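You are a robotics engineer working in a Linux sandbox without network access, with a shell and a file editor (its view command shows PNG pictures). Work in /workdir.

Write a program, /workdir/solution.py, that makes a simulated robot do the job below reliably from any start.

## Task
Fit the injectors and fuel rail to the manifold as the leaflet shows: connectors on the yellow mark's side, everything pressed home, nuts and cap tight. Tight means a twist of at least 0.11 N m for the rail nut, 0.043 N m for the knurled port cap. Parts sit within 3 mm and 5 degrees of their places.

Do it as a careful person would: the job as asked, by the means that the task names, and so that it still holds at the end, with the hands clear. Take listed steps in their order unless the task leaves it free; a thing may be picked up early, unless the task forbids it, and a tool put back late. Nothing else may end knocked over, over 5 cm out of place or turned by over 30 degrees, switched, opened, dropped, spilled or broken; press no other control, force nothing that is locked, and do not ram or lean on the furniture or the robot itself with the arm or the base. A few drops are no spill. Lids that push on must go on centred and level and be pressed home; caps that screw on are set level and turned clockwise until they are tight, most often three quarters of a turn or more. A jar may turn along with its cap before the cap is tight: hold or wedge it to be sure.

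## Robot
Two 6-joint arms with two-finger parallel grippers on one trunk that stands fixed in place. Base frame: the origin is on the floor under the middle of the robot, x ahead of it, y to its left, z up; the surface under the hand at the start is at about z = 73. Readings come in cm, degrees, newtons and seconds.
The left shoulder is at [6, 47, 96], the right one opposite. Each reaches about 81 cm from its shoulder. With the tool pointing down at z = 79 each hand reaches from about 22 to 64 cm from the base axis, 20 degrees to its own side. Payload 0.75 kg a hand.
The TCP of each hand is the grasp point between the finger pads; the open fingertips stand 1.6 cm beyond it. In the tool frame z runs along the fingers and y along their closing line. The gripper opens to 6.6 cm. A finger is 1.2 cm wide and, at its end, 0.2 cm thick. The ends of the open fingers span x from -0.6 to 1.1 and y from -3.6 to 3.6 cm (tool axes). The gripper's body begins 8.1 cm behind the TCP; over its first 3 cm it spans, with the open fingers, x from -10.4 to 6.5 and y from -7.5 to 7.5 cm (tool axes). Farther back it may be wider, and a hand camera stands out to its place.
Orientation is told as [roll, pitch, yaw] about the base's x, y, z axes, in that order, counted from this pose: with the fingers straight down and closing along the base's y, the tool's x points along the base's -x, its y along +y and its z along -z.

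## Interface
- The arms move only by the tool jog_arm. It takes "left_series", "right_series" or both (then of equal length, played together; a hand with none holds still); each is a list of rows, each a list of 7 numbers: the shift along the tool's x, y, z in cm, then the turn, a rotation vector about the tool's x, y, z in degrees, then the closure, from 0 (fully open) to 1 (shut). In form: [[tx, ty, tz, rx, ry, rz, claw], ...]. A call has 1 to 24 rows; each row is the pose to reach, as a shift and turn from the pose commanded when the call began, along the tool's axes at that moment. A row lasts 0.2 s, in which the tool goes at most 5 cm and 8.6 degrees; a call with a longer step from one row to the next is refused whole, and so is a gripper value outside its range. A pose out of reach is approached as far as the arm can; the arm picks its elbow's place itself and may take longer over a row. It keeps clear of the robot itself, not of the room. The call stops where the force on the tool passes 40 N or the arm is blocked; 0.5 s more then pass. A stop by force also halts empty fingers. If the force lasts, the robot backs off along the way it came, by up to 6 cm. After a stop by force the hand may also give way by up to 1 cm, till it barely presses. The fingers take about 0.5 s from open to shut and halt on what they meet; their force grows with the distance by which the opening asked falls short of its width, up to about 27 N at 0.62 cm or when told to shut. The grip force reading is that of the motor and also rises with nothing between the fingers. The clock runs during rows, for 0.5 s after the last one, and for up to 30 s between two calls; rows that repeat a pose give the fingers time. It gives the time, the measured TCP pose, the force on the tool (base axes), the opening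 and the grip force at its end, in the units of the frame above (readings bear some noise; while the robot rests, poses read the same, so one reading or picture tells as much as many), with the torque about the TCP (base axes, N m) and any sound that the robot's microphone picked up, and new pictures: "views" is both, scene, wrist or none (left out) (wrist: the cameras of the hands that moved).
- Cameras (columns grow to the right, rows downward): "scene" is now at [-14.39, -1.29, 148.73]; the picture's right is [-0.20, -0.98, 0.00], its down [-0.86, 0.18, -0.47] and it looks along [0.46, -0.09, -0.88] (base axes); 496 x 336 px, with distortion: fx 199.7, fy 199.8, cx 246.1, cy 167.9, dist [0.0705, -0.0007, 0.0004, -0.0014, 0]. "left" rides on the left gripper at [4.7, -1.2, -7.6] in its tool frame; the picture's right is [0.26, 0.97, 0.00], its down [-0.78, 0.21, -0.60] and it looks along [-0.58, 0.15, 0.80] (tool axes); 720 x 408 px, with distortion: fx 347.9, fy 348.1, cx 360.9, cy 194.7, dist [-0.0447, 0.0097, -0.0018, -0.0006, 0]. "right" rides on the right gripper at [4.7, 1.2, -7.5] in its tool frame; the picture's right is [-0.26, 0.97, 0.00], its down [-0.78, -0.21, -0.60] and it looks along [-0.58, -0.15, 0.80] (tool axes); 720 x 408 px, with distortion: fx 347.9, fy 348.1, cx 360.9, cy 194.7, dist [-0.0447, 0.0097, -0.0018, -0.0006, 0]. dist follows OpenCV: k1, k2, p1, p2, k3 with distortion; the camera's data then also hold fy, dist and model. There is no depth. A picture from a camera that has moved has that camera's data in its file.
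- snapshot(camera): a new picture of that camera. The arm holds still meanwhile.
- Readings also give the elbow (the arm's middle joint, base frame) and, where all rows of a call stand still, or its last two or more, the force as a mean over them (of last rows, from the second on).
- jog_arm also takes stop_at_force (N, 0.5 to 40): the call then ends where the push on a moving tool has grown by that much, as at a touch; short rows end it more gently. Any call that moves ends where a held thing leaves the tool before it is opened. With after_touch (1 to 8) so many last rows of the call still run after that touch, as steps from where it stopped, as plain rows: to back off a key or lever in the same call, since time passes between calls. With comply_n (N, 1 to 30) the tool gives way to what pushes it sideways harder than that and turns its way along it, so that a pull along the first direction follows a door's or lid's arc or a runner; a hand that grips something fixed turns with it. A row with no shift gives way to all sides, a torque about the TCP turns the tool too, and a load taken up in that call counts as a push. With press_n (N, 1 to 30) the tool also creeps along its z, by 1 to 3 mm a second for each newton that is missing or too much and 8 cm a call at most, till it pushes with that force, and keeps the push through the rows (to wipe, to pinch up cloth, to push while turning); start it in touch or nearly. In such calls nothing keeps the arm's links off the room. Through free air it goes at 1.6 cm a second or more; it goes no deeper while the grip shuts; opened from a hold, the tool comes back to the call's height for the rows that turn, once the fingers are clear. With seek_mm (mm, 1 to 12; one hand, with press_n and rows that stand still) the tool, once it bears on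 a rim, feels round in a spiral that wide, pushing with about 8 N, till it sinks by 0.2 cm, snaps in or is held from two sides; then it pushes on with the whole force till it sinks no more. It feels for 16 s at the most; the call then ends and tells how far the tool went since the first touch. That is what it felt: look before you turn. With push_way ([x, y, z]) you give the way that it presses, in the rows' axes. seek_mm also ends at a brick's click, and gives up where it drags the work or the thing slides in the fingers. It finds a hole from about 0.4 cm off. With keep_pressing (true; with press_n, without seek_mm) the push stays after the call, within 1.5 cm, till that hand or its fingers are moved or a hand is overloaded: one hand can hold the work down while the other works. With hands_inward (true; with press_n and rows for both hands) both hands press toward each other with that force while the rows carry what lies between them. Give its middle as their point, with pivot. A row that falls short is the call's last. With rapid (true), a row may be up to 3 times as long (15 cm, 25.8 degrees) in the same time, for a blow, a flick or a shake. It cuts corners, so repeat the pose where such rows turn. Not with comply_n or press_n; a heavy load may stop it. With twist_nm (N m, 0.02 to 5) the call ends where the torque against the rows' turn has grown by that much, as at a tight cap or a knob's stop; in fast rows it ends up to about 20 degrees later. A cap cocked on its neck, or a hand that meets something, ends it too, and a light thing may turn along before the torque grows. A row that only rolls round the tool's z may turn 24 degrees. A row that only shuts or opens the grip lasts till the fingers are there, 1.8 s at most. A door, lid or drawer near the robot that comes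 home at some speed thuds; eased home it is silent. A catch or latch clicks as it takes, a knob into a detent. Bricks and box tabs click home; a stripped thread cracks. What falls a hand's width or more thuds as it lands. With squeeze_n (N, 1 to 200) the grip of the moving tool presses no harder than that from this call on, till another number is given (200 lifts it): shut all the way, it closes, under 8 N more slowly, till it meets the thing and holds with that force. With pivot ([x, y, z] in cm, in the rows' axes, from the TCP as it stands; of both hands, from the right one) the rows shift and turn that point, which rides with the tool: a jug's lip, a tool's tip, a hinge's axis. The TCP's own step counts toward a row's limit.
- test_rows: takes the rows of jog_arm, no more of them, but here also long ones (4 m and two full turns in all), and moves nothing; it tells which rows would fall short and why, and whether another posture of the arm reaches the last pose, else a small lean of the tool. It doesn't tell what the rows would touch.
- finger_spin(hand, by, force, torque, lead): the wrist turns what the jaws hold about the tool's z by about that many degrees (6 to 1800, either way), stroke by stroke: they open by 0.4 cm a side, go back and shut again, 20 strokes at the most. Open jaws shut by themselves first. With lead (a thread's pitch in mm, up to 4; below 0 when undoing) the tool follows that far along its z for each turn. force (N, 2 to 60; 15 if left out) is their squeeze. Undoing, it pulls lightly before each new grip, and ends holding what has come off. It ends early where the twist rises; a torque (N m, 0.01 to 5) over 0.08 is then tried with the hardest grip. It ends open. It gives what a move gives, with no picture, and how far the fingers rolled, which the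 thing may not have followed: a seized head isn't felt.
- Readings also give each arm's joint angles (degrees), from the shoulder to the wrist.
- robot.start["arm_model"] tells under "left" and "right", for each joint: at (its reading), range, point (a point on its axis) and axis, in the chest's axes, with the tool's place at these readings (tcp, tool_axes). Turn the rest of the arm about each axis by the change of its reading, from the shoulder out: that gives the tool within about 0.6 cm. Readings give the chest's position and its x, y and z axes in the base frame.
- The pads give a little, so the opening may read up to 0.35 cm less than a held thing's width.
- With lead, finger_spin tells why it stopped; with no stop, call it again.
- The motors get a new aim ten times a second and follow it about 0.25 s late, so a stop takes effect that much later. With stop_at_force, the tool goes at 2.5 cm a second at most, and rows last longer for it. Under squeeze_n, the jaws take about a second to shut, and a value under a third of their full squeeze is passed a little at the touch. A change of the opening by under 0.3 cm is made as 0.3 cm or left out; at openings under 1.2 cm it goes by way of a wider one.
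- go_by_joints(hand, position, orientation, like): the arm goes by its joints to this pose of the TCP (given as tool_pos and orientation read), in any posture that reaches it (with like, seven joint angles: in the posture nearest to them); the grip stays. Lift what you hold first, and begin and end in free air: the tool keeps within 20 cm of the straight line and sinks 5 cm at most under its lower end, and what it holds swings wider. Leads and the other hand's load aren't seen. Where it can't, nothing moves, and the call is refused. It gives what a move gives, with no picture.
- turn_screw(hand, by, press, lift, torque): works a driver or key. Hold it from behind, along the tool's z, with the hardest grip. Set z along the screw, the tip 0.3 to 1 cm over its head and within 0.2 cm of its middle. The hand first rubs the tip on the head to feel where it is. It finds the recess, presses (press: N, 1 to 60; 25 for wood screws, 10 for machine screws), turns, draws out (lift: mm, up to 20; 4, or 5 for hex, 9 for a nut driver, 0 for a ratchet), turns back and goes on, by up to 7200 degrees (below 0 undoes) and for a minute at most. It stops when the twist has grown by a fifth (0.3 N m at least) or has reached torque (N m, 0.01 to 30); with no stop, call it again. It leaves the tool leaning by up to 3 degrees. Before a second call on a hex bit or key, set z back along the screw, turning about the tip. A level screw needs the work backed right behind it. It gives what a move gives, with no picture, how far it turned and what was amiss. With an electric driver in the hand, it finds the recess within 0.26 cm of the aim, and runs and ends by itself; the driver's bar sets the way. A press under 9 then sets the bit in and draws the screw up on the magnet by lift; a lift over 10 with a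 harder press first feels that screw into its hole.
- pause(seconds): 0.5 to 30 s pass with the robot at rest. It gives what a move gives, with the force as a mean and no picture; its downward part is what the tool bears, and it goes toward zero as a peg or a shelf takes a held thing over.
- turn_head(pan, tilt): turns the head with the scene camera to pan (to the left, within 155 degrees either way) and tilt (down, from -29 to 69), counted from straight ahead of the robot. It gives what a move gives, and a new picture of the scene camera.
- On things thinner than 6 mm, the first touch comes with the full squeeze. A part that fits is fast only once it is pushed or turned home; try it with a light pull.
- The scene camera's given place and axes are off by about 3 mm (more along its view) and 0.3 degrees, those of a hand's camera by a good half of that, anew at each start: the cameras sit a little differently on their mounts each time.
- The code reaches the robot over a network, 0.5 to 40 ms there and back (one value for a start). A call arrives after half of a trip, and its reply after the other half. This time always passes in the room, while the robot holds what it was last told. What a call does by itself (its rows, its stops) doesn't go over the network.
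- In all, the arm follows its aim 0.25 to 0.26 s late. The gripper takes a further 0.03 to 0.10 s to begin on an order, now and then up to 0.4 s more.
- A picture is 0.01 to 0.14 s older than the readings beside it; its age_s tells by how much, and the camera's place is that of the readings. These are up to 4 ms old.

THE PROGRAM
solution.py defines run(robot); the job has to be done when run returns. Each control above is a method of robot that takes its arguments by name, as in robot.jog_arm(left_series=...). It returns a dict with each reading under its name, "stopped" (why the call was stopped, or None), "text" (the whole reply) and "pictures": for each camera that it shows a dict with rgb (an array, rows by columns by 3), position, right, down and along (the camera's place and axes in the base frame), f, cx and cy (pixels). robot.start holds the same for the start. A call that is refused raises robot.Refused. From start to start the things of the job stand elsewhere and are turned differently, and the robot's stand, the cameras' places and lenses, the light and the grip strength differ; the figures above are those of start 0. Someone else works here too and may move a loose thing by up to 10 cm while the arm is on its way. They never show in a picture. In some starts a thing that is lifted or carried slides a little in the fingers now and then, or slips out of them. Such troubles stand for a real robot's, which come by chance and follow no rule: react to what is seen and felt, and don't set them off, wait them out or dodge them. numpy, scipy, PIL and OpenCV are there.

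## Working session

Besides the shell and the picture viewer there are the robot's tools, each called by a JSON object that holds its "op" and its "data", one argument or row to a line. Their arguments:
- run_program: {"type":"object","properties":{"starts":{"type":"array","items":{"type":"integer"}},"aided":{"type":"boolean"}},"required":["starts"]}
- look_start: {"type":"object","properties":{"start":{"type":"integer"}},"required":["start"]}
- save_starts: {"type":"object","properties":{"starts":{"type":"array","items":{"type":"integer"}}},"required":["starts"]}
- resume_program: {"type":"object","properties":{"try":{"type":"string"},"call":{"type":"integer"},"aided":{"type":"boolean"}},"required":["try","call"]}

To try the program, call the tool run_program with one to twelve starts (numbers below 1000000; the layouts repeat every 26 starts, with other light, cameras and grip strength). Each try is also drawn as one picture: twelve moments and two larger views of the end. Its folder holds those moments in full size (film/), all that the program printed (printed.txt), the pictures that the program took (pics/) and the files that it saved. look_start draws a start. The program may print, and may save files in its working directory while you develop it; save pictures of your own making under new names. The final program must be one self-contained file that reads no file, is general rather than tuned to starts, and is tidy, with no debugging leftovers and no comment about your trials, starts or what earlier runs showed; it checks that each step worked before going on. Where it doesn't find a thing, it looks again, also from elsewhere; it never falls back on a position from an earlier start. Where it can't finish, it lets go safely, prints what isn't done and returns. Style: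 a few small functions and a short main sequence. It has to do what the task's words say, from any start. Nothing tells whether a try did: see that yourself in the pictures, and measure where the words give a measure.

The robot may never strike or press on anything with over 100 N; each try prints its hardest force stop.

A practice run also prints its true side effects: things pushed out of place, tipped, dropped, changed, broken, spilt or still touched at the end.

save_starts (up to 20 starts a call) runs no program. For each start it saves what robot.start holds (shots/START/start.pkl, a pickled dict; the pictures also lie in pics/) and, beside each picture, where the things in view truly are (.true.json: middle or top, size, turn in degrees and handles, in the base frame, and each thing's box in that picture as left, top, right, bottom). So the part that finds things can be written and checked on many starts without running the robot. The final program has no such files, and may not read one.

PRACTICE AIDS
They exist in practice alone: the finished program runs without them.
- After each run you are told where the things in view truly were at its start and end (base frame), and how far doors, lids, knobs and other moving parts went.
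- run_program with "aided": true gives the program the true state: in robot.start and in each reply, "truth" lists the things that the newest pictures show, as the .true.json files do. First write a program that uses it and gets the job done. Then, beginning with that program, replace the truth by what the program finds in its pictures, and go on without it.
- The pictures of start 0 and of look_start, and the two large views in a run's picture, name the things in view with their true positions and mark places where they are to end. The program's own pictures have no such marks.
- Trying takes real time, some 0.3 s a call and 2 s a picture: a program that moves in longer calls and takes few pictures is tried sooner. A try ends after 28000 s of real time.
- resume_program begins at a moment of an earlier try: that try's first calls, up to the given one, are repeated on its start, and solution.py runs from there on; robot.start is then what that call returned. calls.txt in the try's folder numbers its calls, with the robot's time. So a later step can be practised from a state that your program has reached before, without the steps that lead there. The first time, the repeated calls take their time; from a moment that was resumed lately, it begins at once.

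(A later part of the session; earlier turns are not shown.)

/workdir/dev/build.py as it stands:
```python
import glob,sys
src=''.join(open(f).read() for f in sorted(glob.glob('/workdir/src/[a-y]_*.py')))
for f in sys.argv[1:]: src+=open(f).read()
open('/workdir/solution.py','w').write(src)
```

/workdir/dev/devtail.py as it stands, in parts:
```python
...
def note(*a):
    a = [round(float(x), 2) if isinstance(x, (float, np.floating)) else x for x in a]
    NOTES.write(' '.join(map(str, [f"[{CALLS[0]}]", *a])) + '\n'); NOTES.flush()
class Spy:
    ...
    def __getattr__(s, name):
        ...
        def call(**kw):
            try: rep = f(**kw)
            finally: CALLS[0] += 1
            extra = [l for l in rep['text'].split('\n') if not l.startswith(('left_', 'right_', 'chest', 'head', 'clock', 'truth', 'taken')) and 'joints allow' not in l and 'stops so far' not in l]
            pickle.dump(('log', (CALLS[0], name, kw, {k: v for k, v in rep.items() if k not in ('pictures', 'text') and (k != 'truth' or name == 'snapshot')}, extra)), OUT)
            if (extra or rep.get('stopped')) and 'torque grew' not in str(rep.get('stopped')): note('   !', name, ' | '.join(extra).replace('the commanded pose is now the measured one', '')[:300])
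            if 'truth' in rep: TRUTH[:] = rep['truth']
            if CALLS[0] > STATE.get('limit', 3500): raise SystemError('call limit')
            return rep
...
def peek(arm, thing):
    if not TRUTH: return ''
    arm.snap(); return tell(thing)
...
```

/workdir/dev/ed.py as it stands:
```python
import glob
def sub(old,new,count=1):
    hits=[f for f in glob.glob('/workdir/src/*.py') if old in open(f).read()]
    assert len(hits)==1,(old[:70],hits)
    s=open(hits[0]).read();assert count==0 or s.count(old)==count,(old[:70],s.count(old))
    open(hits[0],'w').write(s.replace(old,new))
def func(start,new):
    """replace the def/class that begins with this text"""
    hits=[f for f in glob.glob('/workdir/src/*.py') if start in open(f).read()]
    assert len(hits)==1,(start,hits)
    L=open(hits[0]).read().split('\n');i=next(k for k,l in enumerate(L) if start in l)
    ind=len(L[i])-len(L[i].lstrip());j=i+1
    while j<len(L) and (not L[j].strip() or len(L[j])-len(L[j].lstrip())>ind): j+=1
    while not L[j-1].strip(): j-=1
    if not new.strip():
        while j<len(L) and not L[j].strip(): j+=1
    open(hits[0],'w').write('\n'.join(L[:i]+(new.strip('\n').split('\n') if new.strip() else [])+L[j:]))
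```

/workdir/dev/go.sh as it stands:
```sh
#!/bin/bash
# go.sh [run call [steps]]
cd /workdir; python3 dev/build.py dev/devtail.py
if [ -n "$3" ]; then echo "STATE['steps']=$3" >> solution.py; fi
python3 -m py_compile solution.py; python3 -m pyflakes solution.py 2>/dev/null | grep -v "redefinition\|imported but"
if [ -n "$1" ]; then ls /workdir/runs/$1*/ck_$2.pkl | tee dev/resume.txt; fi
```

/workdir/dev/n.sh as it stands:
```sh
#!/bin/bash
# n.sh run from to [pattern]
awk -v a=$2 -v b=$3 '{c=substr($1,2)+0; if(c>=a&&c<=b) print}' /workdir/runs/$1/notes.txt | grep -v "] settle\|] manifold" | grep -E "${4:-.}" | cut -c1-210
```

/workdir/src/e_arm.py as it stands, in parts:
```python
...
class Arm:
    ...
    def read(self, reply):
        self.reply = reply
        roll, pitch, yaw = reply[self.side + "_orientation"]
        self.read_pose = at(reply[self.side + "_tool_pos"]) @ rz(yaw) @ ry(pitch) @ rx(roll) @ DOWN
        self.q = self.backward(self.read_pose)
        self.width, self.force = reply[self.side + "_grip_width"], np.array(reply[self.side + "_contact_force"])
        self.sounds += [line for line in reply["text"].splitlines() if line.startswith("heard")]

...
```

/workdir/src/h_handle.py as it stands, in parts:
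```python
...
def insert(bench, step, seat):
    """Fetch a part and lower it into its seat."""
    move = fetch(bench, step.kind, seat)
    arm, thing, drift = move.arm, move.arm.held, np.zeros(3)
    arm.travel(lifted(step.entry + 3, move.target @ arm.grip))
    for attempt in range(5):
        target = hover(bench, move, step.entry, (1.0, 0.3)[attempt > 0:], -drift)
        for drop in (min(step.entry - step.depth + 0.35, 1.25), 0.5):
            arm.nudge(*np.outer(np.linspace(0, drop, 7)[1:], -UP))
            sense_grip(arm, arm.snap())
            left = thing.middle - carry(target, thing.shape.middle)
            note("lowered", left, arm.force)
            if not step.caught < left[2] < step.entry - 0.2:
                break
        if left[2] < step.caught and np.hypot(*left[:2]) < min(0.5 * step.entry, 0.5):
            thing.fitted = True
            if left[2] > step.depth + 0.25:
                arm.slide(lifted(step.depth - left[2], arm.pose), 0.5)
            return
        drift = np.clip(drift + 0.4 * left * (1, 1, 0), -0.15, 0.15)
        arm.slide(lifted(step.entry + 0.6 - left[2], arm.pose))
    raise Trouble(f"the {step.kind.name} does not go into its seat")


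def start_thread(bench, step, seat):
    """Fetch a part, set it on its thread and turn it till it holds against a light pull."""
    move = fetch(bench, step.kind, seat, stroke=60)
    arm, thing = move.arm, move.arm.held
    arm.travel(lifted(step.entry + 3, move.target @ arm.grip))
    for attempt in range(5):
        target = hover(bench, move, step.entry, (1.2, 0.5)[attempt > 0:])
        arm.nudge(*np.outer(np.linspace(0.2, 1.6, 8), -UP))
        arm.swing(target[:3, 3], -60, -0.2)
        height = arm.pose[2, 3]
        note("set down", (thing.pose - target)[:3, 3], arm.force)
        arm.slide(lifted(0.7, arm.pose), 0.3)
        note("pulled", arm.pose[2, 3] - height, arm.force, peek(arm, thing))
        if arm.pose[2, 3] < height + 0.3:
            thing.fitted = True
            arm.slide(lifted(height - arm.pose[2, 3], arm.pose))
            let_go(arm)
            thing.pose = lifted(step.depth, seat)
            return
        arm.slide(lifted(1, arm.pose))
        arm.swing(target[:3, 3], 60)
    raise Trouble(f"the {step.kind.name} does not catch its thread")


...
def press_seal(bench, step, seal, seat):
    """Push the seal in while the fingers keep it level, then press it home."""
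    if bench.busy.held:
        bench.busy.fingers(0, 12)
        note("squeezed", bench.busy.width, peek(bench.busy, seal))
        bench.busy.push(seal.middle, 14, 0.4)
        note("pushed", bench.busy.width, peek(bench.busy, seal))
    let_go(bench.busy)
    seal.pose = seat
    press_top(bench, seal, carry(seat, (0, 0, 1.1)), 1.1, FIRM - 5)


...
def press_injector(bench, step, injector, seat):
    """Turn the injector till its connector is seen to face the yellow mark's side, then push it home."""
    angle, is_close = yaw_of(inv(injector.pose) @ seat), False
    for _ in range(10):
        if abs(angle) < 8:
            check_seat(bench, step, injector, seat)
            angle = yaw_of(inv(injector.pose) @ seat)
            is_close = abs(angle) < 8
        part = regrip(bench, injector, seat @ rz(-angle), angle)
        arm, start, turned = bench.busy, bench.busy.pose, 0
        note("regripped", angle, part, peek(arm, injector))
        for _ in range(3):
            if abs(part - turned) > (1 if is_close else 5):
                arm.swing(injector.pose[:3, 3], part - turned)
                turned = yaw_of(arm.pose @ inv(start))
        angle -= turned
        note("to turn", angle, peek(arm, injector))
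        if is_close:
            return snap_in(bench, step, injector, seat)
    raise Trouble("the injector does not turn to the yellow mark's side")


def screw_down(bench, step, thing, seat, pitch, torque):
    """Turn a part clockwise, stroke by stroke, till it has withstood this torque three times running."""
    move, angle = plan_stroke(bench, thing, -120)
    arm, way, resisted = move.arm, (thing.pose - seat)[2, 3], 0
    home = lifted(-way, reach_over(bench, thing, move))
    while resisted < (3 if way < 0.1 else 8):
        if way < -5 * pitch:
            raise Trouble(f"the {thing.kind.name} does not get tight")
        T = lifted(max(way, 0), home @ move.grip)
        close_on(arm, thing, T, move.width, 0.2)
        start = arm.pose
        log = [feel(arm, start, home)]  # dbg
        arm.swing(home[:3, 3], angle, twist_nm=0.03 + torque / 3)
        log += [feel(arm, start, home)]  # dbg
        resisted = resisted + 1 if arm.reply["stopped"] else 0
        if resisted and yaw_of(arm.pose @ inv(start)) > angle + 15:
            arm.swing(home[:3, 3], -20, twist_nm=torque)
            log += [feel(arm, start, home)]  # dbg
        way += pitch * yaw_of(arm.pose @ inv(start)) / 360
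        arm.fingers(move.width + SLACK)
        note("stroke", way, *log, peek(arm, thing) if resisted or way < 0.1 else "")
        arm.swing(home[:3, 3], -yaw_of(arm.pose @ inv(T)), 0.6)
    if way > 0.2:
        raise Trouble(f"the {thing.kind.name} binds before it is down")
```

{"op": "run_program", "data": {
  "starts": [3,7],
  "aided": true
}}

```text
start 3: the program ran to its end; ended at 1010 s after 667 calls; force stops 0; side effects: none; picture: runs/033_start3/film.png
truly, at the start (base frame, cm): orange injector seal middle [31.4, 4.4, 73.5], turned -171.0 degrees; orange injector seal middle [34.4, -4.7, 73.5], turned -1.0 degrees; orange injector seal middle [28.8, 28.5, 73.5], turned -100.0 degrees; orange injector seal middle [28.2, 12.1, 73.5], turned 79.0 degrees; rail spacer middle [33.8, -47.4, 74.2], turned -21.0 degrees; rail spacer middle [51.0, -40.5, 74.2], turned -138.0 degrees; red fuel rail middle [26.7, -15.4, 75.3], turned -95.0 degrees; tested injector middle [42.1, 24.1, 73.9], turned 134.0 degrees; tested injector middle [64.5, 33.3, 73.9], turned -85.0 degrees; tested injector middle [55.7, -13.2, 73.9], turned -7.0 degrees; tested injector middle [53.4, 38.7, 73.9], turned -54.0 degrees; rail nut middle [37.8, -37.7, 73.5], turned 157.0 degrees; rail nut middle [34.7, -12.4, 73.5], turned 120.0 degrees; pressure regulator middle [56.5, -24.5, 75.1], turned 79.0 degrees; knurled port cap middle [27.7, -44.8, 73.8], turned -61.0 degrees; drilled board middle [48.0, 17.5, 74.2], turned -90.0 degrees
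truly, at the end (base frame, cm): orange injector seal middle [41.5, -11.1, 77.3], turned 92.0 degrees; orange injector seal middle [41.5, -3.0, 77.4], turned -138.0 degrees; orange injector seal middle [41.4, -27.0, 77.3], turned -170.0 degrees; orange injector seal middle [41.5, -19.1, 77.3], turned -54.0 degrees; rail spacer middle [33.8, -47.4, 74.2], turned -21.0 degrees; rail spacer middle [51.0, -40.5, 74.2], turned -138.0 degrees; red fuel rail middle [26.7, -15.4, 75.3], turned -95.0 degrees; tested injector middle [40.5, -11.0, 79.6], turned -91.0 degrees; tested injector middle [64.5, 33.3, 73.9], turned -85.0 degrees; tested injector middle [40.5, -3.0, 79.6], turned -90.0 degrees; tested injector middle [53.4, 38.7, 73.9], turned -54.0 degrees; rail nut middle [37.8, -37.7, 73.5], turned 157.0 degrees; rail nut middle [34.7, -12.4, 73.5], turned 120.0 degrees; pressure regulator middle [56.6, -34.4, 75.0], turned 179.0 degrees; knurled port cap middle [27.7, -44.8, 73.8], turned -61.0 degrees; leaflet middle [71.1, -8.3, 86.3], turned -90.0 degrees
    ~~~~~~~^^^^^^^^^^^^^^^^^^^^^^^^
  File "solution.py", line 1924, in persist
    if STATE['count'] >= STATE.get('skip', 0) + STATE.get('steps', 99): raise SystemError('enough')
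                                                                        ^^^^^^^^^^^^^^^^^^^^^^^^^^^
SystemError: enough

start 7: the program ran to its end; ended at 945 s after 625 calls; force stops 0; side effects: none; picture: runs/033_start7/film.png
truly, at the start (base frame, cm): orange injector seal middle [32.2, -0.8, 73.5], turned 95.0 degrees; orange injector seal middle [56.5, 9.9, 73.5], turned 120.0 degrees; orange injector seal middle [37.9, 21.0, 73.5], turned 0.0 degrees; orange injector seal middle [32.6, 37.6, 73.5], turned 151.0 degrees; rail spacer middle [55.1, -13.7, 74.2], turned 51.0 degrees; rail spacer middle [49.9, -30.9, 74.2], turned -145.0 degrees; red fuel rail middle [30.5, -23.6, 75.3], turned -96.0 degrees; tested injector middle [43.5, 36.0, 73.9], turned -62.0 degrees; tested injector middle [62.9, 27.7, 73.9], turned -55.0 degrees; tested injector middle [30.1, 10.9, 73.9], turned 115.0 degrees; tested injector middle [29.3, 25.3, 73.9], turned -39.0 degrees; rail nut middle [41.4, -50.2, 73.5], turned -33.0 degrees; pressure regulator middle [37.1, 33.3, 75.1], turned -100.0 degrees; knurled port cap middle [40.2, -28.9, 73.8], turned 23.0 degrees; drilled board middle [48.0, 22.5, 74.2], turned -90.0 degrees
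truly, at the end (base frame, cm): orange injector seal middle [41.5, 2.0, 77.4], turned 176.0 degrees; orange injector seal middle [41.5, -6.0, 77.3], turned 116.0 degrees; orange injector seal middle [41.5, -14.0, 77.3], turned -111.0 degrees; orange injector seal middle [41.5, -22.1, 77.3], turned -164.0 degrees; rail spacer middle [55.1, -13.7, 74.2], turned 51.0 degrees; rail spacer middle [49.9, -30.9, 74.2], turned -145.0 degrees; red fuel rail middle [30.5, -23.6, 75.3], turned -96.0 degrees; tested injector middle [43.5, 36.0, 73.9], turned -62.0 degrees; tested injector middle [62.9, 27.7, 73.9], turned -55.0 degrees; tested injector middle [40.5, 2.0, 79.6], turned -90.0 degrees; tested injector middle [40.5, -6.0, 79.6], turned -90.0 degrees; rail nut middle [41.4, -50.2, 73.5], turned -33.0 degrees; pressure regulator middle [37.1, 33.3, 75.1], turned -100.0 degrees; knurled port cap middle [40.2, -28.9, 73.8], turned 23.0 degrees; leaflet middle [73.8, -14.9, 86.3], turned -83.0 degrees; drilled board middle [48.0, 22.5, 74.2], turned -90.0 degrees
    ~~~~~~~^^^^^^^^^^^^^^^^^^^^^^^^
  File "solution.py", line 1924, in persist
    if STATE['count'] >= STATE.get('skip', 0) + STATE.get('steps', 99): raise SystemError('enough')
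                                                                        ^^^^^^^^^^^^^^^^^^^^^^^^^^^
SystemError: enough
```

```bash
cd /workdir; for r in 033_start3 033_start7; do echo == $r; dev/n.sh $r 100 9999 "squeezed|pushed|before press|pressed|check seat|TROUBLE|regripped|to turn|lowered|\] push|!" | sed -E 's/\| true \[[^]]*\]//; s/mine-true.*//' | tr -s ' ' | cut -c1-150; done
```

```text
== 033_start3
[207] lowered [ 0.03 -0.05 0.41] [-1. -2.3 4.8]
[210] squeezed 1.57 z [77.2, 78.4] tilt 2 yaw -137 
[213] push 3.0 [ 7. 11. 17.] [0.07 0.27 0.29] [ 0.05 -0.02] [ 3.5 4.8 20.4]
[216] pushed 1.55 z [77.0, 78.1] tilt 2 yaw -138 
[221] before press z [77.0, 78.1] tilt 1 yaw -137 
[233] push 5.0 [ 6. 10. 16. 22.] [0.09 0.33 0.39 0.43] [-0.06 -0.03] [ 1.7 2.7 27.3]
[234] pressed 0.03 tilt 24.22
[241] check seat seal True 2 0.91 0.7 [0.04 0.01 0.01] 4 -0.01 z [76.8, 78.1] tilt 5 yaw -137 
[273] lowered [-0.02 -0.07 0.5 ] [2.6 3.5 5. ]
[276] squeezed 1.55 z [77.2, 78.4] tilt 2 yaw 92 
[279] push 3.8 [ 6. 11. 16.] [0.11 0.27 0.27] [-0. -0.02] [ 2.2 3.4 20.3]
[282] pushed 1.55 z [77.0, 78.2] tilt 2 yaw 92 
[287] before press z [77.0, 78.2] tilt 2 yaw 92 
[298] push 4.9 [ 5. 10. 13. 19. 20. 22.] [0.17 0.36 0.47 0.57 0.59 0.61] [ 0.05 -0.08] [ 2.4 2.3 26.6]
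[299] pressed -0.13 tilt 23.92
[306] check seat seal True 2 0.91 0.71 [-0.02 0. 0.02] 2 0.03 z [76.8, 77.9] tilt 0 yaw 92 
[345] lowered [-0.03 0.04 0.42] [2.6 3.4 4.9]
[348] squeezed 1.55 z [77.2, 78.4] tilt 2 yaw -54 
[352] push 6.0 [ 4. 6. 12. 15.] [0.03 0.31 0.37 0.37] [-0.02 -0.08] [ 1.9 0.4 20.9]
[355] pushed 1.53 z [77.0, 78.1] tilt 1 yaw -54 
[360] before press z [77.0, 78.1] tilt 1 yaw -54 
[369] push 4.4 [ 8. 15. 17. 22.] [0.05 0.18 0.36 0.54] [ 0.1 -0.11] [ 2.2 1.5 25.9]
[370] pressed -0.1 tilt 24.1
[377] check seat seal True 2 0.91 0.7 [-0. -0.02 -0.08] 3 0.03 z [76.8, 77.9] tilt 0 yaw -54 
[440] lowered [-0.04 0.05 0.5 ] [ 1.7 -0.2 5.3]
[443] squeezed 1.57 z [77.2, 78.4] tilt 4 yaw -171 
[446] push 4.8 [ 7. 8. 16.] [0.07 0.37 0.42] [-0.02 -0.06] [ 3.4 0.9 21.1]
[449] pushed 1.53 z [76.9, 78.2] tilt 5 yaw -171 
[454] before press z [76.9, 78.2] tilt 5 yaw -171 
[464] push 5.8 [ 7. 9. 14. 18. 25.] [0.06 0.24 0.37 0.45 0.49] [-0.01 0.08] [ 0.1 1. 30.9]
[465] pressed -0.16 tilt 23.97
[472] check seat seal True 2 0.91 0.72 [-0.09 0.03 0.03] 1 105.72 z [76.8, 77.9] tilt 0 yaw -170 
[534] lowered [-0.08 -0.01 0.71] [-1.8 -2.5 4.9]
[549] regripped 14.71 14.71 z [76.2, 83.3] tilt 1 yaw -105 
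[552] to turn 0.3 z [76.2, 83.3] tilt 1 yaw -90 
[560] check seat injector True 2 0.86 0.68 [-0.02 0.01 0.16] 0 0.34 z [76.2, 83.2] tilt 0 yaw -90 
[568] regripped -0.34 -0.34 z [76.2, 83.2] tilt 0 yaw -90 
[570] to turn -0.34 z [76.2, 83.2] tilt 0 yaw -90 
[575] ! jog_arm heard: snap
[575] push 5.0 [ 8. 11. 17. 19. 25.] [0.02 0.03 0.04 0.09 0.24] [-0.02 0.01] [ 6.9 9.2 29.6]
[584] check seat injector True 2 0.85 0.7 [ 0. -0.01 0.1 ] 0 0.46 z [76.1, 83.1] tilt 0 yaw -90 
[619] lowered [0.01 0.09 0.73] [-1.2 0.1 4.4]
[633] regripped 119.67 119.67 z [76.2, 83.3] tilt 1 yaw 152 
[636] to turn 0.28 z [76.2, 83.3] tilt 1 yaw -89 
[644] check seat injector True 2 0.83 0.7 [-0.04 -0. 0.19] 0 1.63 z [76.2, 83.2] tilt 0 yaw -89 
[652] regripped -1.63 -1.63 z [76.2, 83.2] tilt 0 yaw -89 
[655] to turn -0.13 z [76.2, 83.2] tilt 0 yaw -91 
[658] ! jog_arm heard: snap
[658] push 6.0 [ 4. 10. 14.] [0. 0.02 0.13] [-0.04 0. ] [ 6.2 5.6 19.7]
[667] check seat injector True 2 0.87 0.69 [ 0. -0.01 0.07] 0 -0.76 z [76.1, 83.1] tilt 0 yaw -91 
== 033_start7
[174] lowered [-0.05 -0.01 0.57] [-1. 2.3 6.7]
[177] squeezed 1.52 z [77.2, 78.4] tilt 0 yaw 176 
[180] push 6.0 [ 6. 8. 16.] [0.1 0.29 0.3 ] [-0.02 0.03] [ 1.5 -2.9 21.6]
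[183] pushed 1.52 z [77.0, 78.1] tilt 0 yaw 176 
[188] before press z [77.0, 78.1] tilt 0 yaw 176 
[198] push 5.8 [ 5. 10. 14. 18. 22.] [0.05 0.11 0.32 0.42 0.45] [0.06 0.07] [-2.8 4.6 27.7]
[199] pressed -0.1 tilt 24.65
[206] check seat seal True 2 0.91 0.66 [0.04 0.05 0.19] 5 -87.27 z [76.8, 78.0] tilt 2 yaw 176 
[236] lowered [ 0.05 -0.02 0.47] [ 0.7 -0.2 3.6]
[239] squeezed 1.5 z [77.3, 78.5] tilt 2 yaw 115 
[242] push 3.4 [ 5. 12. 13.] [0.21 0.22 0.22] [-0.07 0.1 ] [ 4.5 -8.9 16.9]
[245] pushed 1.5 z [77.1, 78.3] tilt 2 yaw 115 
[250] before press z [77.1, 78.3] tilt 2 yaw 116 
[263] push 5.3 [ 4. 12. 16. 19. 21. 22.] [0.33 0.46 0.49 0.51 0.59 0.61] [-0. 0.04] [ 4.3 -5.2 27.6]
[264] pressed -0.13 tilt 32.35
[272] check seat seal True 2 0.9 0.71 [-0.01 0.06 -0.06] 2 0.01 z [76.8, 77.9] tilt 0 yaw 116 
[304] lowered [0.01 0.01 0.41] [-8. 14.7 3.9]
[307] squeezed 1.54 z [77.3, 78.5] tilt 2 yaw -110 
[310] push 4.6 [ 6. 7. 15.] [-0. 0.24 0.25] [-0.14 0.08] [-5.2 9.8 19.9]
[313] pushed 1.5 z [77.0, 78.4] tilt 7 yaw -109 
[318] before press z [76.8, 78.3] tilt 14 yaw -112 
[330] push 3.9 [ 5. 6. 11. 16. 21.] [0.11 0.28 0.4 0.48 0.53] [ 0.1 -0.02] [ 2.2 -0.8 25.2]
[331] pressed -0.02 tilt 40.08
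[340] check seat seal True 2 0.89 0.67 [-0.07 -0. -0.01] 2 -162.6 z [76.8, 77.9] tilt 0 yaw -111 
[405] lowered [-0.03 -0.02 0.48] [-2.1 -1.9 6.1]
[408] squeezed 1.52 z [77.2, 78.4] tilt 3 yaw -163 
[411] push 6.0 [ 5. 11. 15.] [0.08 0.08 0.07] [ 0.02 -0.03] [ 0.9 0.3 21.1]
[414] pushed 1.52 z [77.1, 78.3] tilt 3 yaw -163 
[419] before press z [77.1, 78.3] tilt 3 yaw -163 
[427] push 6.0 [ 6. 11. 16. 21.] [0.2 0.37 0.41 0.47] [ 0.04 -0.07] [ 3.7 1.2 27.4]
[428] pressed 0.03 tilt 24.0
[436] check seat seal True 2 0.91 0.68 [0.01 0.05 0.19] 4 44.64 z [76.8, 77.9] tilt 0 yaw -164 
[472] lowered [ 0.1 -0.18 1.57] [-9.5 6.5 9.3]
[483] lowered [-0.03 -0. 0.8 ] [-8.1 5.9 4.7]
[496] regripped 165.82 120.0 z [76.2, 83.3] tilt 1 yaw 105 
[499] to turn 46.03 z [76.2, 83.3] tilt 1 yaw -135 
[509] regripped 46.03 46.03 z [76.2, 83.2] tilt 1 yaw -135 
[512] to turn 0.2 z [76.2, 83.3] tilt 2 yaw -89 
[520] check seat injector True 2 0.81 0.65 [0. 0.03 0.16] 0 -0.28 z [76.2, 83.2] tilt 0 yaw -90 
[529] regripped 0.28 0.28 z [76.2, 83.2] tilt 0 yaw -90 
[531] to turn 0.28 z [76.2, 83.2] tilt 0 yaw -90 
[534] ! jog_arm heard: snap
[534] push 3.4 [ 6. 12. 14.] [0.03 0.04 0.16] [0.01 0.05] [-4.6 5.9 17.6]
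[543] check seat injector True 2 0.82 0.66 [0.01 0.04 0.13] 0 0.29 z [76.1, 83.1] tilt 0 yaw -90 
[574] lowered [-0.02 0.04 0.76] [-0.5 -0.2 5.4]
[591] regripped 104.53 104.53 z [76.2, 83.3] tilt 1 yaw 166 
[594] to turn 0.37 z [76.2, 83.3] tilt 1 yaw -90 
[602] check seat injector True 2 0.83 0.67 [0.01 0.04 0.15] 0 0.7 z [76.2, 83.2] tilt 0 yaw -90 
[610] regripped -0.7 -0.7 z [76.2, 83.2] tilt 0 yaw -90 
[612] to turn -0.7 z [76.2, 83.2] tilt 0 yaw -90 
[616] ! jog_arm heard: snap
[616] push 3.4 [ 8. 12. 18. 21.] [0.01 0.03 0.04 0.28] [ 0.08 -0.09] [ 6.8 7.5 24.2]
[625] check seat injector True 2 0.83 0.67 [-0.01 -0.02 0.05] 0 0.37 z [76.1, 83.1] tilt 0 yaw -90 
```

```bash
cd /workdir && python3 - <<'EOF'
exec(open('dev/ed.py').read())
sub('''        note("squeezed", bench.busy.width, peek(bench.busy, seal))\n''','')
sub('''        note("pushed", bench.busy.width, peek(bench.busy, seal))\n''','')
sub('''        note("regripped", angle, part, peek(arm, injector))\n''','')
sub('''note("to turn", angle, peek(arm, injector))''','note("to turn", angle)')
sub('''*log, peek(arm, thing) if resisted or way < 0.1 else "")''','*log)')
sub('''arm.force, peek(arm, thing))''','arm.force)')
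s=open('dev/devtail.py').read()
s=s.replace("STATE.get('limit', 3500)","STATE.get('limit', 2600)")
open('dev/devtail.py','w').write(s)
EOF
grep -n peek src/*; dev/go.sh; cp -r src dev/src_034
```

```text
(no output)
```

{"op": "run_program", "data": {
  "starts": [10,11,14,20,5,9,17,8],
  "aided": true
}}

```text
start 10: the program ran to its end; ended at 2849 s after 1722 calls; force stops 1, the hardest at 40 N; side effects: none; picture: runs/034_start10/film.png
truly, at the start (base frame, cm): orange injector seal middle [46.2, 27.3, 73.5], turned -69.0 degrees; orange injector seal middle [35.3, 22.6, 73.5], turned -51.0 degrees; orange injector seal middle [31.0, 20.3, 73.5], turned 54.0 degrees; orange injector seal middle [45.6, 20.7, 73.5], turned 100.0 degrees; rail spacer middle [62.0, -21.4, 74.2], turned 111.0 degrees; rail spacer middle [54.2, -44.7, 74.2], turned -123.0 degrees; red fuel rail middle [39.1, -2.4, 75.3], turned -97.0 degrees; tested injector middle [66.0, 30.5, 73.9], turned -34.0 degrees; tested injector middle [35.7, 39.2, 73.9], turned 61.0 degrees; tested injector middle [57.6, 43.7, 73.9], turned 6.0 degrees; tested injector middle [61.3, 12.3, 73.9], turned -20.0 degrees; rail nut middle [34.3, -22.5, 73.5], turned 2.0 degrees; pressure regulator middle [45.2, 40.0, 75.1], turned 36.0 degrees; knurled port cap middle [30.9, -16.8, 73.8], turned -121.0 degrees; drilled board middle [53.0, 27.5, 74.2], turned -90.0 degrees
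truly, at the end (base frame, cm): orange injector seal middle [46.5, 7.0, 77.4], turned 104.0 degrees; red fuel rail middle [48.7, -4.1, 84.2], turned -90.0 degrees; tested injector middle [45.5, 6.9, 79.6], turned -86.0 degrees; tested injector middle [45.5, -9.0, 79.6], turned -93.0 degrees; tested injector middle [45.5, -17.0, 79.6], turned -90.0 degrees; tested injector middle [45.5, -1.0, 79.6], turned -89.0 degrees; rail nut middle [50.7, 3.0, 85.5], turned 115.0 degrees; pressure regulator middle [46.4, -19.3, 87.7], turned -143.0 degrees; knurled port cap middle [46.6, 9.3, 86.3], turned 6.0 degrees
Trouble: the right arm was stopped: stopped in row 2 (right hand): the force on the tool passed its limit at 40 N (the readings are from after the stop); the commanded pose is now the measured one
Trouble: the nut slipped from the fingers
Trouble: the fingers missed the cap
All parts are fitted.

start 11: the program ran to its end; ended at 2397 s after 1577 calls; force stops 1, the hardest at 49 N; side effects: none; picture: runs/034_start11/film.png
truly, at the start (base frame, cm): orange injector seal middle [36.2, 33.1, 73.5], turned 17.0 degrees; orange injector seal middle [23.1, -2.9, 73.5], turned -111.0 degrees; orange injector seal middle [57.1, 7.6, 73.5], turned -48.0 degrees; orange injector seal middle [57.2, -11.9, 73.5], turned 14.0 degrees; rail spacer middle [46.9, -40.5, 74.2], turned 128.0 degrees; rail spacer middle [63.1, -46.1, 74.2], turned 18.0 degrees; red fuel rail middle [29.8, -14.1, 75.3], turned -90.0 degrees; tested injector middle [37.1, 15.4, 73.9], turned -115.0 degrees; tested injector middle [54.8, 17.3, 73.9], turned 74.0 degrees; tested injector middle [27.7, 10.8, 73.9], turned 127.0 degrees; tested injector middle [55.1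, 1.4, 74.1], turned 93.0 degrees; rail nut middle [23.6, -21.4, 73.5], turned 77.0 degrees; rail nut middle [31.8, -36.0, 73.5], turned 79.0 degrees; pressure regulator middle [30.8, 8.1, 75.0], turned -18.0 degrees; knurled port cap middle [57.7, -35.8, 73.8], turned 52.0 degrees; drilled board middle [48.0, 17.5, 74.2], turned -90.0 degrees
truly, at the end (base frame, cm): orange injector seal middle [41.5, -19.0, 77.4], turned 110.0 degrees; orange injector seal middle [41.5, -3.0, 77.4], turned 93.0 degrees; orange injector seal middle [41.5, -11.0, 77.4], turned -43.0 degrees; orange injector seal middle [41.5, -27.0, 77.3], turned 125.0 degrees; rail spacer middle [45.6, -7.0, 83.3], turned -121.0 degrees; red fuel rail middle [43.5, -14.1, 85.4], turned -91.0 degrees; tested injector middle [40.5, -19.0, 79.6], turned -90.0 degrees; tested injector middle [40.5, -27.0, 79.6], turned -90.0 degrees; tested injector middle [40.5, -11.0, 79.6], turned -92.0 degrees; tested injector middle [40.6, -3.0, 79.8], turned -90.0 degrees; rail nut middle [23.6, -21.4, 73.5], turned 77.0 degrees; rail nut middle [31.8, -36.0, 73.5], turned 79.0 degrees; pressure regulator middle [30.8, 8.1, 75.0], turned -18.0 degrees
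Trouble: the seal is no longer where it was
Trouble: the right arm was stopped: stopped in row 4 (right hand): the force on the tool passed its limit at 49 N (the readings are from after the stop); the commanded pose is now the measured one
Trouble: no loose rail was found
Trouble: no loose rail was found
Trouble: no loose rail was found
Trouble: no loose rail was found
Trouble: no loose rail was found
Trouble: the rail is not down on its seat
Not fitted: rail, nut, nut, regulator, cap

start 14: the program ran to its end; ended at 2395 s after 1607 calls; force stops 2, the hardest at 40 N; side effects: w rail is still touched; picture: runs/034_start14/film.png
truly, at the start (base frame, cm): orange injector seal middle [41.0, 34.2, 73.5], turned 58.0 degrees; orange injector seal middle [39.9, 47.3, 73.5], turned -18.0 degrees; orange injector seal middle [28.3, 20.5, 73.5], turned -124.0 degrees; orange injector seal middle [39.9, 30.1, 73.5], turned -161.0 degrees; rail spacer middle [51.3, -31.4, 74.2], turned -86.0 degrees; rail spacer middle [38.1, -19.2, 74.2], turned 10.0 degrees; red fuel rail middle [30.1, -11.9, 75.3], turned 90.0 degrees; tested injector middle [63.8, 48.3, 73.9], turned 145.0 degrees; tested injector middle [35.7, 10.8, 73.9], turned 161.0 degrees; tested injector middle [55.8, 27.6, 73.9], turned 172.0 degrees; tested injector middle [34.3, 40.8, 73.9], turned 55.0 degrees; rail nut middle [59.4, 8.6, 73.5], turned 114.0 degrees; rail nut middle [42.7, -29.3, 73.5], turned -44.0 degrees; pressure regulator middle [57.4, 22.6, 75.1], turned 114.0 degrees; drilled board middle [48.0, 37.5, 74.2], turned -90.0 degrees; leaflet middle [73.6, -4.8, 86.3], turned -94.0 degrees
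truly, at the end (base frame, cm): orange injector seal middle [41.5, 9.0, 77.3], turned 45.0 degrees; orange injector seal middle [41.5, 1.0, 77.4], turned -26.0 degrees; rail spacer middle [45.7, -3.0, 83.3], turned -47.0 degrees; rail spacer middle [45.7, 13.0, 83.3], turned -118.0 degrees; red fuel rail middle [41.2, -0.8, 90.6], turned 89.0 degrees; tested injector middle [40.5, 17.0, 79.6], turned -90.0 degrees; tested injector middle [40.5, 1.0, 79.6], turned -90.0 degrees; tested injector middle [40.5, -7.1, 79.6], turned -86.0 degrees; tested injector middle [40.5, 9.0, 79.6], turned -90.0 degrees; rail nut middle [59.4, 8.6, 73.5], turned 114.0 degrees; rail nut middle [42.7, -29.3, 73.5], turned -44.0 degrees; pressure regulator middle [57.5, 22.0, 75.0], turned -84.0 degrees; knurled port cap middle [44.5, -39.8, 73.8], turned 107.0 degrees; leaflet middle [73.6, -4.8, 86.3], turned -94.0 degrees; drilled board middle [48.0, 37.5, 74.2], turned -90.0 degrees
Trouble: the rail slipped from the fingers
Trouble: the rail slipped from the fingers
Trouble: no loose rail was found
Trouble: the rail is no longer where it was
Trouble: the rail is no longer where it was
Trouble: the rail is no longer where it was
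Trouble: the rail has slid too far in the fingers
Trouble: the right arm was stopped: stopped in row 5 (right hand): the force on the tool passed its limit at 40 N (the readings are from after the stop); the commanded pose is now the measured one
Not fitted: rail, nut, nut, regulator, cap

start 20: the program ran to its end; ended at 2907 s after 1771 calls; force stops 0; side effects: none; picture: runs/034_start20/film.png
truly, at the start (base frame, cm): orange injector seal middle [32.7, 8.1, 73.5], turned -135.0 degrees; orange injector seal middle [34.2, 12.7, 73.5], turned -101.0 degrees; orange injector seal middle [38.8, 25.3, 73.5], turned -170.0 degrees; rail spacer middle [49.7, -33.5, 74.2], turned 107.0 degrees; rail spacer middle [35.6, -7.8, 74.2], turned 26.0 degrees; red fuel rail middle [26.9, -21.0, 75.3], turned -95.0 degrees; tested injector middle [59.3, 11.7, 73.9], turned -153.0 degrees; tested injector middle [54.5, 21.7, 73.9], turned 70.0 degrees; tested injector middle [55.5, -20.5, 73.9], turned 148.0 degrees; tested injector middle [55.5, 2.6, 73.9], turned -12.0 degrees; rail nut middle [41.8, -41.4, 73.5], turned -77.0 degrees; rail nut middle [41.6, -47.7, 73.5], turned -113.0 degrees; pressure regulator middle [30.3, 30.4, 75.1], turned 4.0 degrees; knurled port cap middle [35.9, -40.6, 73.8], turned 113.0 degrees; drilled board middle [48.0, 17.5, 74.2], turned -90.0 degrees
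truly, at the end (base frame, cm): orange injector seal middle [41.4, -27.0, 77.4], turned 47.0 degrees; orange injector seal middle [41.5, -19.1, 77.3], turned 42.0 degrees; red fuel rail middle [43.6, -14.1, 84.2], turned -90.0 degrees; tested injector middle [40.5, -26.9, 79.6], turned -94.0 degrees; tested injector middle [40.5, -19.0, 79.6], turned -90.0 degrees; tested injector middle [40.5, -11.0, 79.6], turned -91.0 degrees; tested injector middle [40.5, -3.0, 79.6], turned -90.0 degrees; pressure regulator middle [41.4, -29.3, 87.7], turned -46.0 degrees
Trouble: the injector slipped from the fingers
Trouble: the regulator slipped from the fingers
All parts are fitted.

start 5: the program ran to its end; ended at 3003 s after 1831 calls; force stops 2, the hardest at 41 N; side effects: none; picture: runs/034_start5/film.png
truly, at the start (base frame, cm): orange injector seal middle [42.4, 23.6, 73.5], turned 44.0 degrees; orange injector seal middle [71.9, 30.9, 73.5], turned 177.0 degrees; orange injector seal middle [54.3, 40.6, 73.5], turned 4.0 degrees; orange injector seal middle [51.3, 34.4, 73.5], turned 105.0 degrees; rail spacer middle [53.7, -25.3, 74.2], turned 88.0 degrees; rail spacer middle [72.1, -22.0, 74.2], turned 13.0 degrees; red fuel rail middle [43.2, -17.9, 75.3], turned -97.0 degrees; tested injector middle [46.3, 16.7, 73.9], turned -165.0 degrees; tested injector middle [45.8, 30.7, 73.9], turned 163.0 degrees; tested injector middle [56.6, 28.7, 73.9], turned -129.0 degrees; tested injector middle [44.3, 40.1, 73.9], turned -48.0 degrees; rail nut middle [62.7, -23.1, 73.5], turned -167.0 degrees; pressure regulator middle [67.9, 18.3, 75.1], turned 0.0 degrees; knurled port cap middle [67.8, -24.2, 73.8], turned -154.0 degrees
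truly, at the end (base frame, cm): orange injector seal middle [56.5, 12.0, 77.3], turned -97.0 degrees; red fuel rail middle [58.6, 0.8, 84.2], turned -90.0 degrees; tested injector middle [55.5, -12.0, 79.6], turned -90.0 degrees; tested injector middle [55.5, 4.0, 79.6], turned -90.0 degrees; tested injector middle [55.5, 12.0, 79.6], turned -90.0 degrees; rail nut middle [60.7, 8.0, 85.5], turned -158.0 degrees; pressure regulator middle [56.5, -14.4, 87.7], turned -165.0 degrees; knurled port cap middle [56.5, 14.2, 86.3], turned -88.0 degrees
Trouble: the right arm was stopped: stopped in row 10 (right hand): the force on the tool passed its limit at 40 N (the readings are from after the stop); the commanded pose is now the measured one
Trouble: the nut slipped from the fingers
Trouble: the right arm cannot reach that far
Trouble: the fingers missed the nut
Trouble: the left arm cannot reach that far
All parts are fitted.

start 9: the program ran to its end; ended at 3138 s after 1956 calls; force stops 1, the hardest at 40 N; side effects: none; picture: runs/034_start9/film.png
truly, at the start (base frame, cm): orange injector seal middle [51.6, 14.1, 73.5], turned 138.0 degrees; orange injector seal middle [52.0, 19.0, 73.5], turned -12.0 degrees; orange injector seal middle [42.4, 11.5, 73.5], turned 117.0 degrees; orange injector seal middle [56.7, 14.3, 73.5], turned 55.0 degrees; rail spacer middle [48.4, -14.8, 74.2], turned -157.0 degrees; rail spacer middle [48.3, -44.2, 74.2], turned -6.0 degrees; red fuel rail middle [42.4, -10.8, 75.3], turned -90.0 degrees; tested injector middle [53.6, 8.1, 73.9], turned 71.0 degrees; tested injector middle [74.3, 27.3, 73.9], turned 146.0 degrees; tested injector middle [50.5, 25.2, 73.9], turned 83.0 degrees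; tested injector middle [69.8, 36.1, 73.9], turned 162.0 degrees; rail nut middle [41.5, -38.3, 73.5], turned 122.0 degrees; rail nut middle [62.1, -37.4, 73.5], turned -53.0 degrees; pressure regulator middle [50.0, 37.6, 75.1], turned 168.0 degrees; knurled port cap middle [57.2, -27.9, 73.8], turned -130.0 degrees
truly, at the end (base frame, cm): orange injector seal middle [56.5, 2.0, 77.4], turned 105.0 degrees; rail spacer middle [60.7, -2.0, 83.3], turned -113.0 degrees; red fuel rail middle [58.6, -9.1, 84.2], turned -90.0 degrees; tested injector middle [55.5, 2.0, 79.6], turned -89.0 degrees; tested injector middle [55.5, -14.0, 79.6], turned -92.0 degrees; tested injector middle [55.5, -6.0, 79.6], turned -91.0 degrees; tested injector middle [55.5, -22.1, 79.6], turned -86.0 degrees; rail nut middle [60.7, -2.0, 85.5], turned -13.0 degrees; pressure regulator middle [56.4, -24.3, 87.7], turned 157.0 degrees; knurled port cap middle [56.5, 4.3, 86.3], turned -103.0 degrees
Trouble: the rail does not go into its seat
All parts are fitted.

start 17: the program ran to its end; ended at 2327 s after 1400 calls; force stops 1, the hardest at 40 N; side effects: none; picture: runs/034_start17/film.png
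truly, at the start (base frame, cm): orange injector seal middle [53.6, 12.5, 73.5], turned -17.0 degrees; orange injector seal middle [24.9, 50.3, 73.5], turned 141.0 degrees; orange injector seal middle [32.4, 23.7, 73.5], turned 93.0 degrees; orange injector seal middle [37.0, 44.5, 73.5], turned -155.0 degrees; rail spacer middle [55.0, -11.7, 74.2], turned -96.0 degrees; rail spacer middle [40.2, -24.7, 74.2], turned 26.0 degrees; red fuel rail middle [23.5, -3.8, 75.3], turned 87.0 degrees; tested injector middle [57.4, 27.2, 73.9], turned -103.0 degrees; tested injector middle [48.8, 51.8, 73.9], turned 123.0 degrees; tested injector middle [28.5, 33.7, 73.9], turned 62.0 degrees; tested injector middle [32.5, -3.1, 74.2], turned 162.0 degrees; rail nut middle [42.4, -33.7, 73.5], turned -7.0 degrees; rail nut middle [35.1, -37.6, 73.5], turned -28.0 degrees; pressure regulator middle [35.6, 23.1, 75.1], turned 4.0 degrees; knurled port cap middle [39.7, -18.1, 73.8], turned 140.0 degrees; drilled board middle [43.0, 32.5, 74.2], turned -90.0 degrees
truly, at the end (base frame, cm): orange injector seal middle [36.5, 4.0, 77.4], turned 41.0 degrees; orange injector seal middle [36.5, 12.0, 77.4], turned 26.0 degrees; rail spacer middle [40.7, 8.0, 83.3], turned -82.0 degrees; red fuel rail middle [38.6, 0.9, 84.2], turned -90.0 degrees; tested injector middle [35.5, -4.0, 79.6], turned -91.0 degrees; tested injector middle [35.5, -12.0, 79.6], turned -91.0 degrees; tested injector middle [35.5, 12.0, 79.6], turned -89.0 degrees; tested injector middle [35.5, 4.0, 79.6], turned -90.0 degrees; rail nut middle [40.7, 8.0, 85.5], turned 144.0 degrees; rail nut middle [40.7, -8.0, 85.5], turned 98.0 degrees; pressure regulator middle [36.5, -14.3, 87.7], turned 135.0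 degrees; knurled port cap middle [36.5, 14.3, 86.3], turned 103.0 degrees; drilled board middle [43.0, 32.5, 74.2], turned -90.0 degrees
All parts are fitted.

start 8: the program ran to its end; ended at 2414 s after 1486 calls; force stops 0; side effects: none; picture: runs/034_start8/film.png
truly, at the start (base frame, cm): orange injector seal middle [34.2, 14.3, 73.5], turned 27.0 degrees; orange injector seal middle [45.6, 23.0, 73.5], turned 158.0 degrees; orange injector seal middle [58.7, 10.6, 73.5], turned 68.0 degrees; rail spacer middle [32.8, -37.1, 74.2], turned 31.0 degrees; rail spacer middle [31.1, -49.4, 74.2], turned -16.0 degrees; red fuel rail middle [27.1, -8.7, 75.3], turned 78.0 degrees; tested injector middle [63.6, -6.8, 73.9], turned -26.0 degrees; tested injector middle [39.0, -1.2, 73.9], turned 91.0 degrees; tested injector middle [58.3, -17.3, 73.9], turned -18.0 degrees; tested injector middle [55.7, -2.2, 73.9], turned 146.0 degrees; rail nut middle [27.6, -35.3, 73.5], turned 8.0 degrees; pressure regulator middle [53.2, 15.4, 75.1], turned 71.0 degrees; knurled port cap middle [38.0, -56.2, 73.8], turned 83.0 degrees; drilled board middle [48.0, 7.5, 74.2], turned -90.0 degrees
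truly, at the end (base frame, cm): orange injector seal middle [41.5, -13.0, 77.4], turned -58.0 degrees; orange injector seal middle [41.5, -29.0, 77.4], turned 72.0 degrees; orange injector seal middle [41.5, -21.0, 77.4], turned -148.0 degrees; red fuel rail middle [43.6, -24.1, 84.2], turned -90.0 degrees; tested injector middle [40.5, -37.0, 79.6], turned -91.0 degrees; tested injector middle [40.5, -13.0, 79.6], turned -90.0 degrees; tested injector middle [40.5, -21.0, 79.6], turned -90.0 degrees; tested injector middle [40.5, -29.0, 79.6], turned -91.0 degrees; pressure regulator middle [41.4, -39.3, 87.7], turned 23.0 degrees
Trouble: the fingers missed the nut
All parts are fitted.
```

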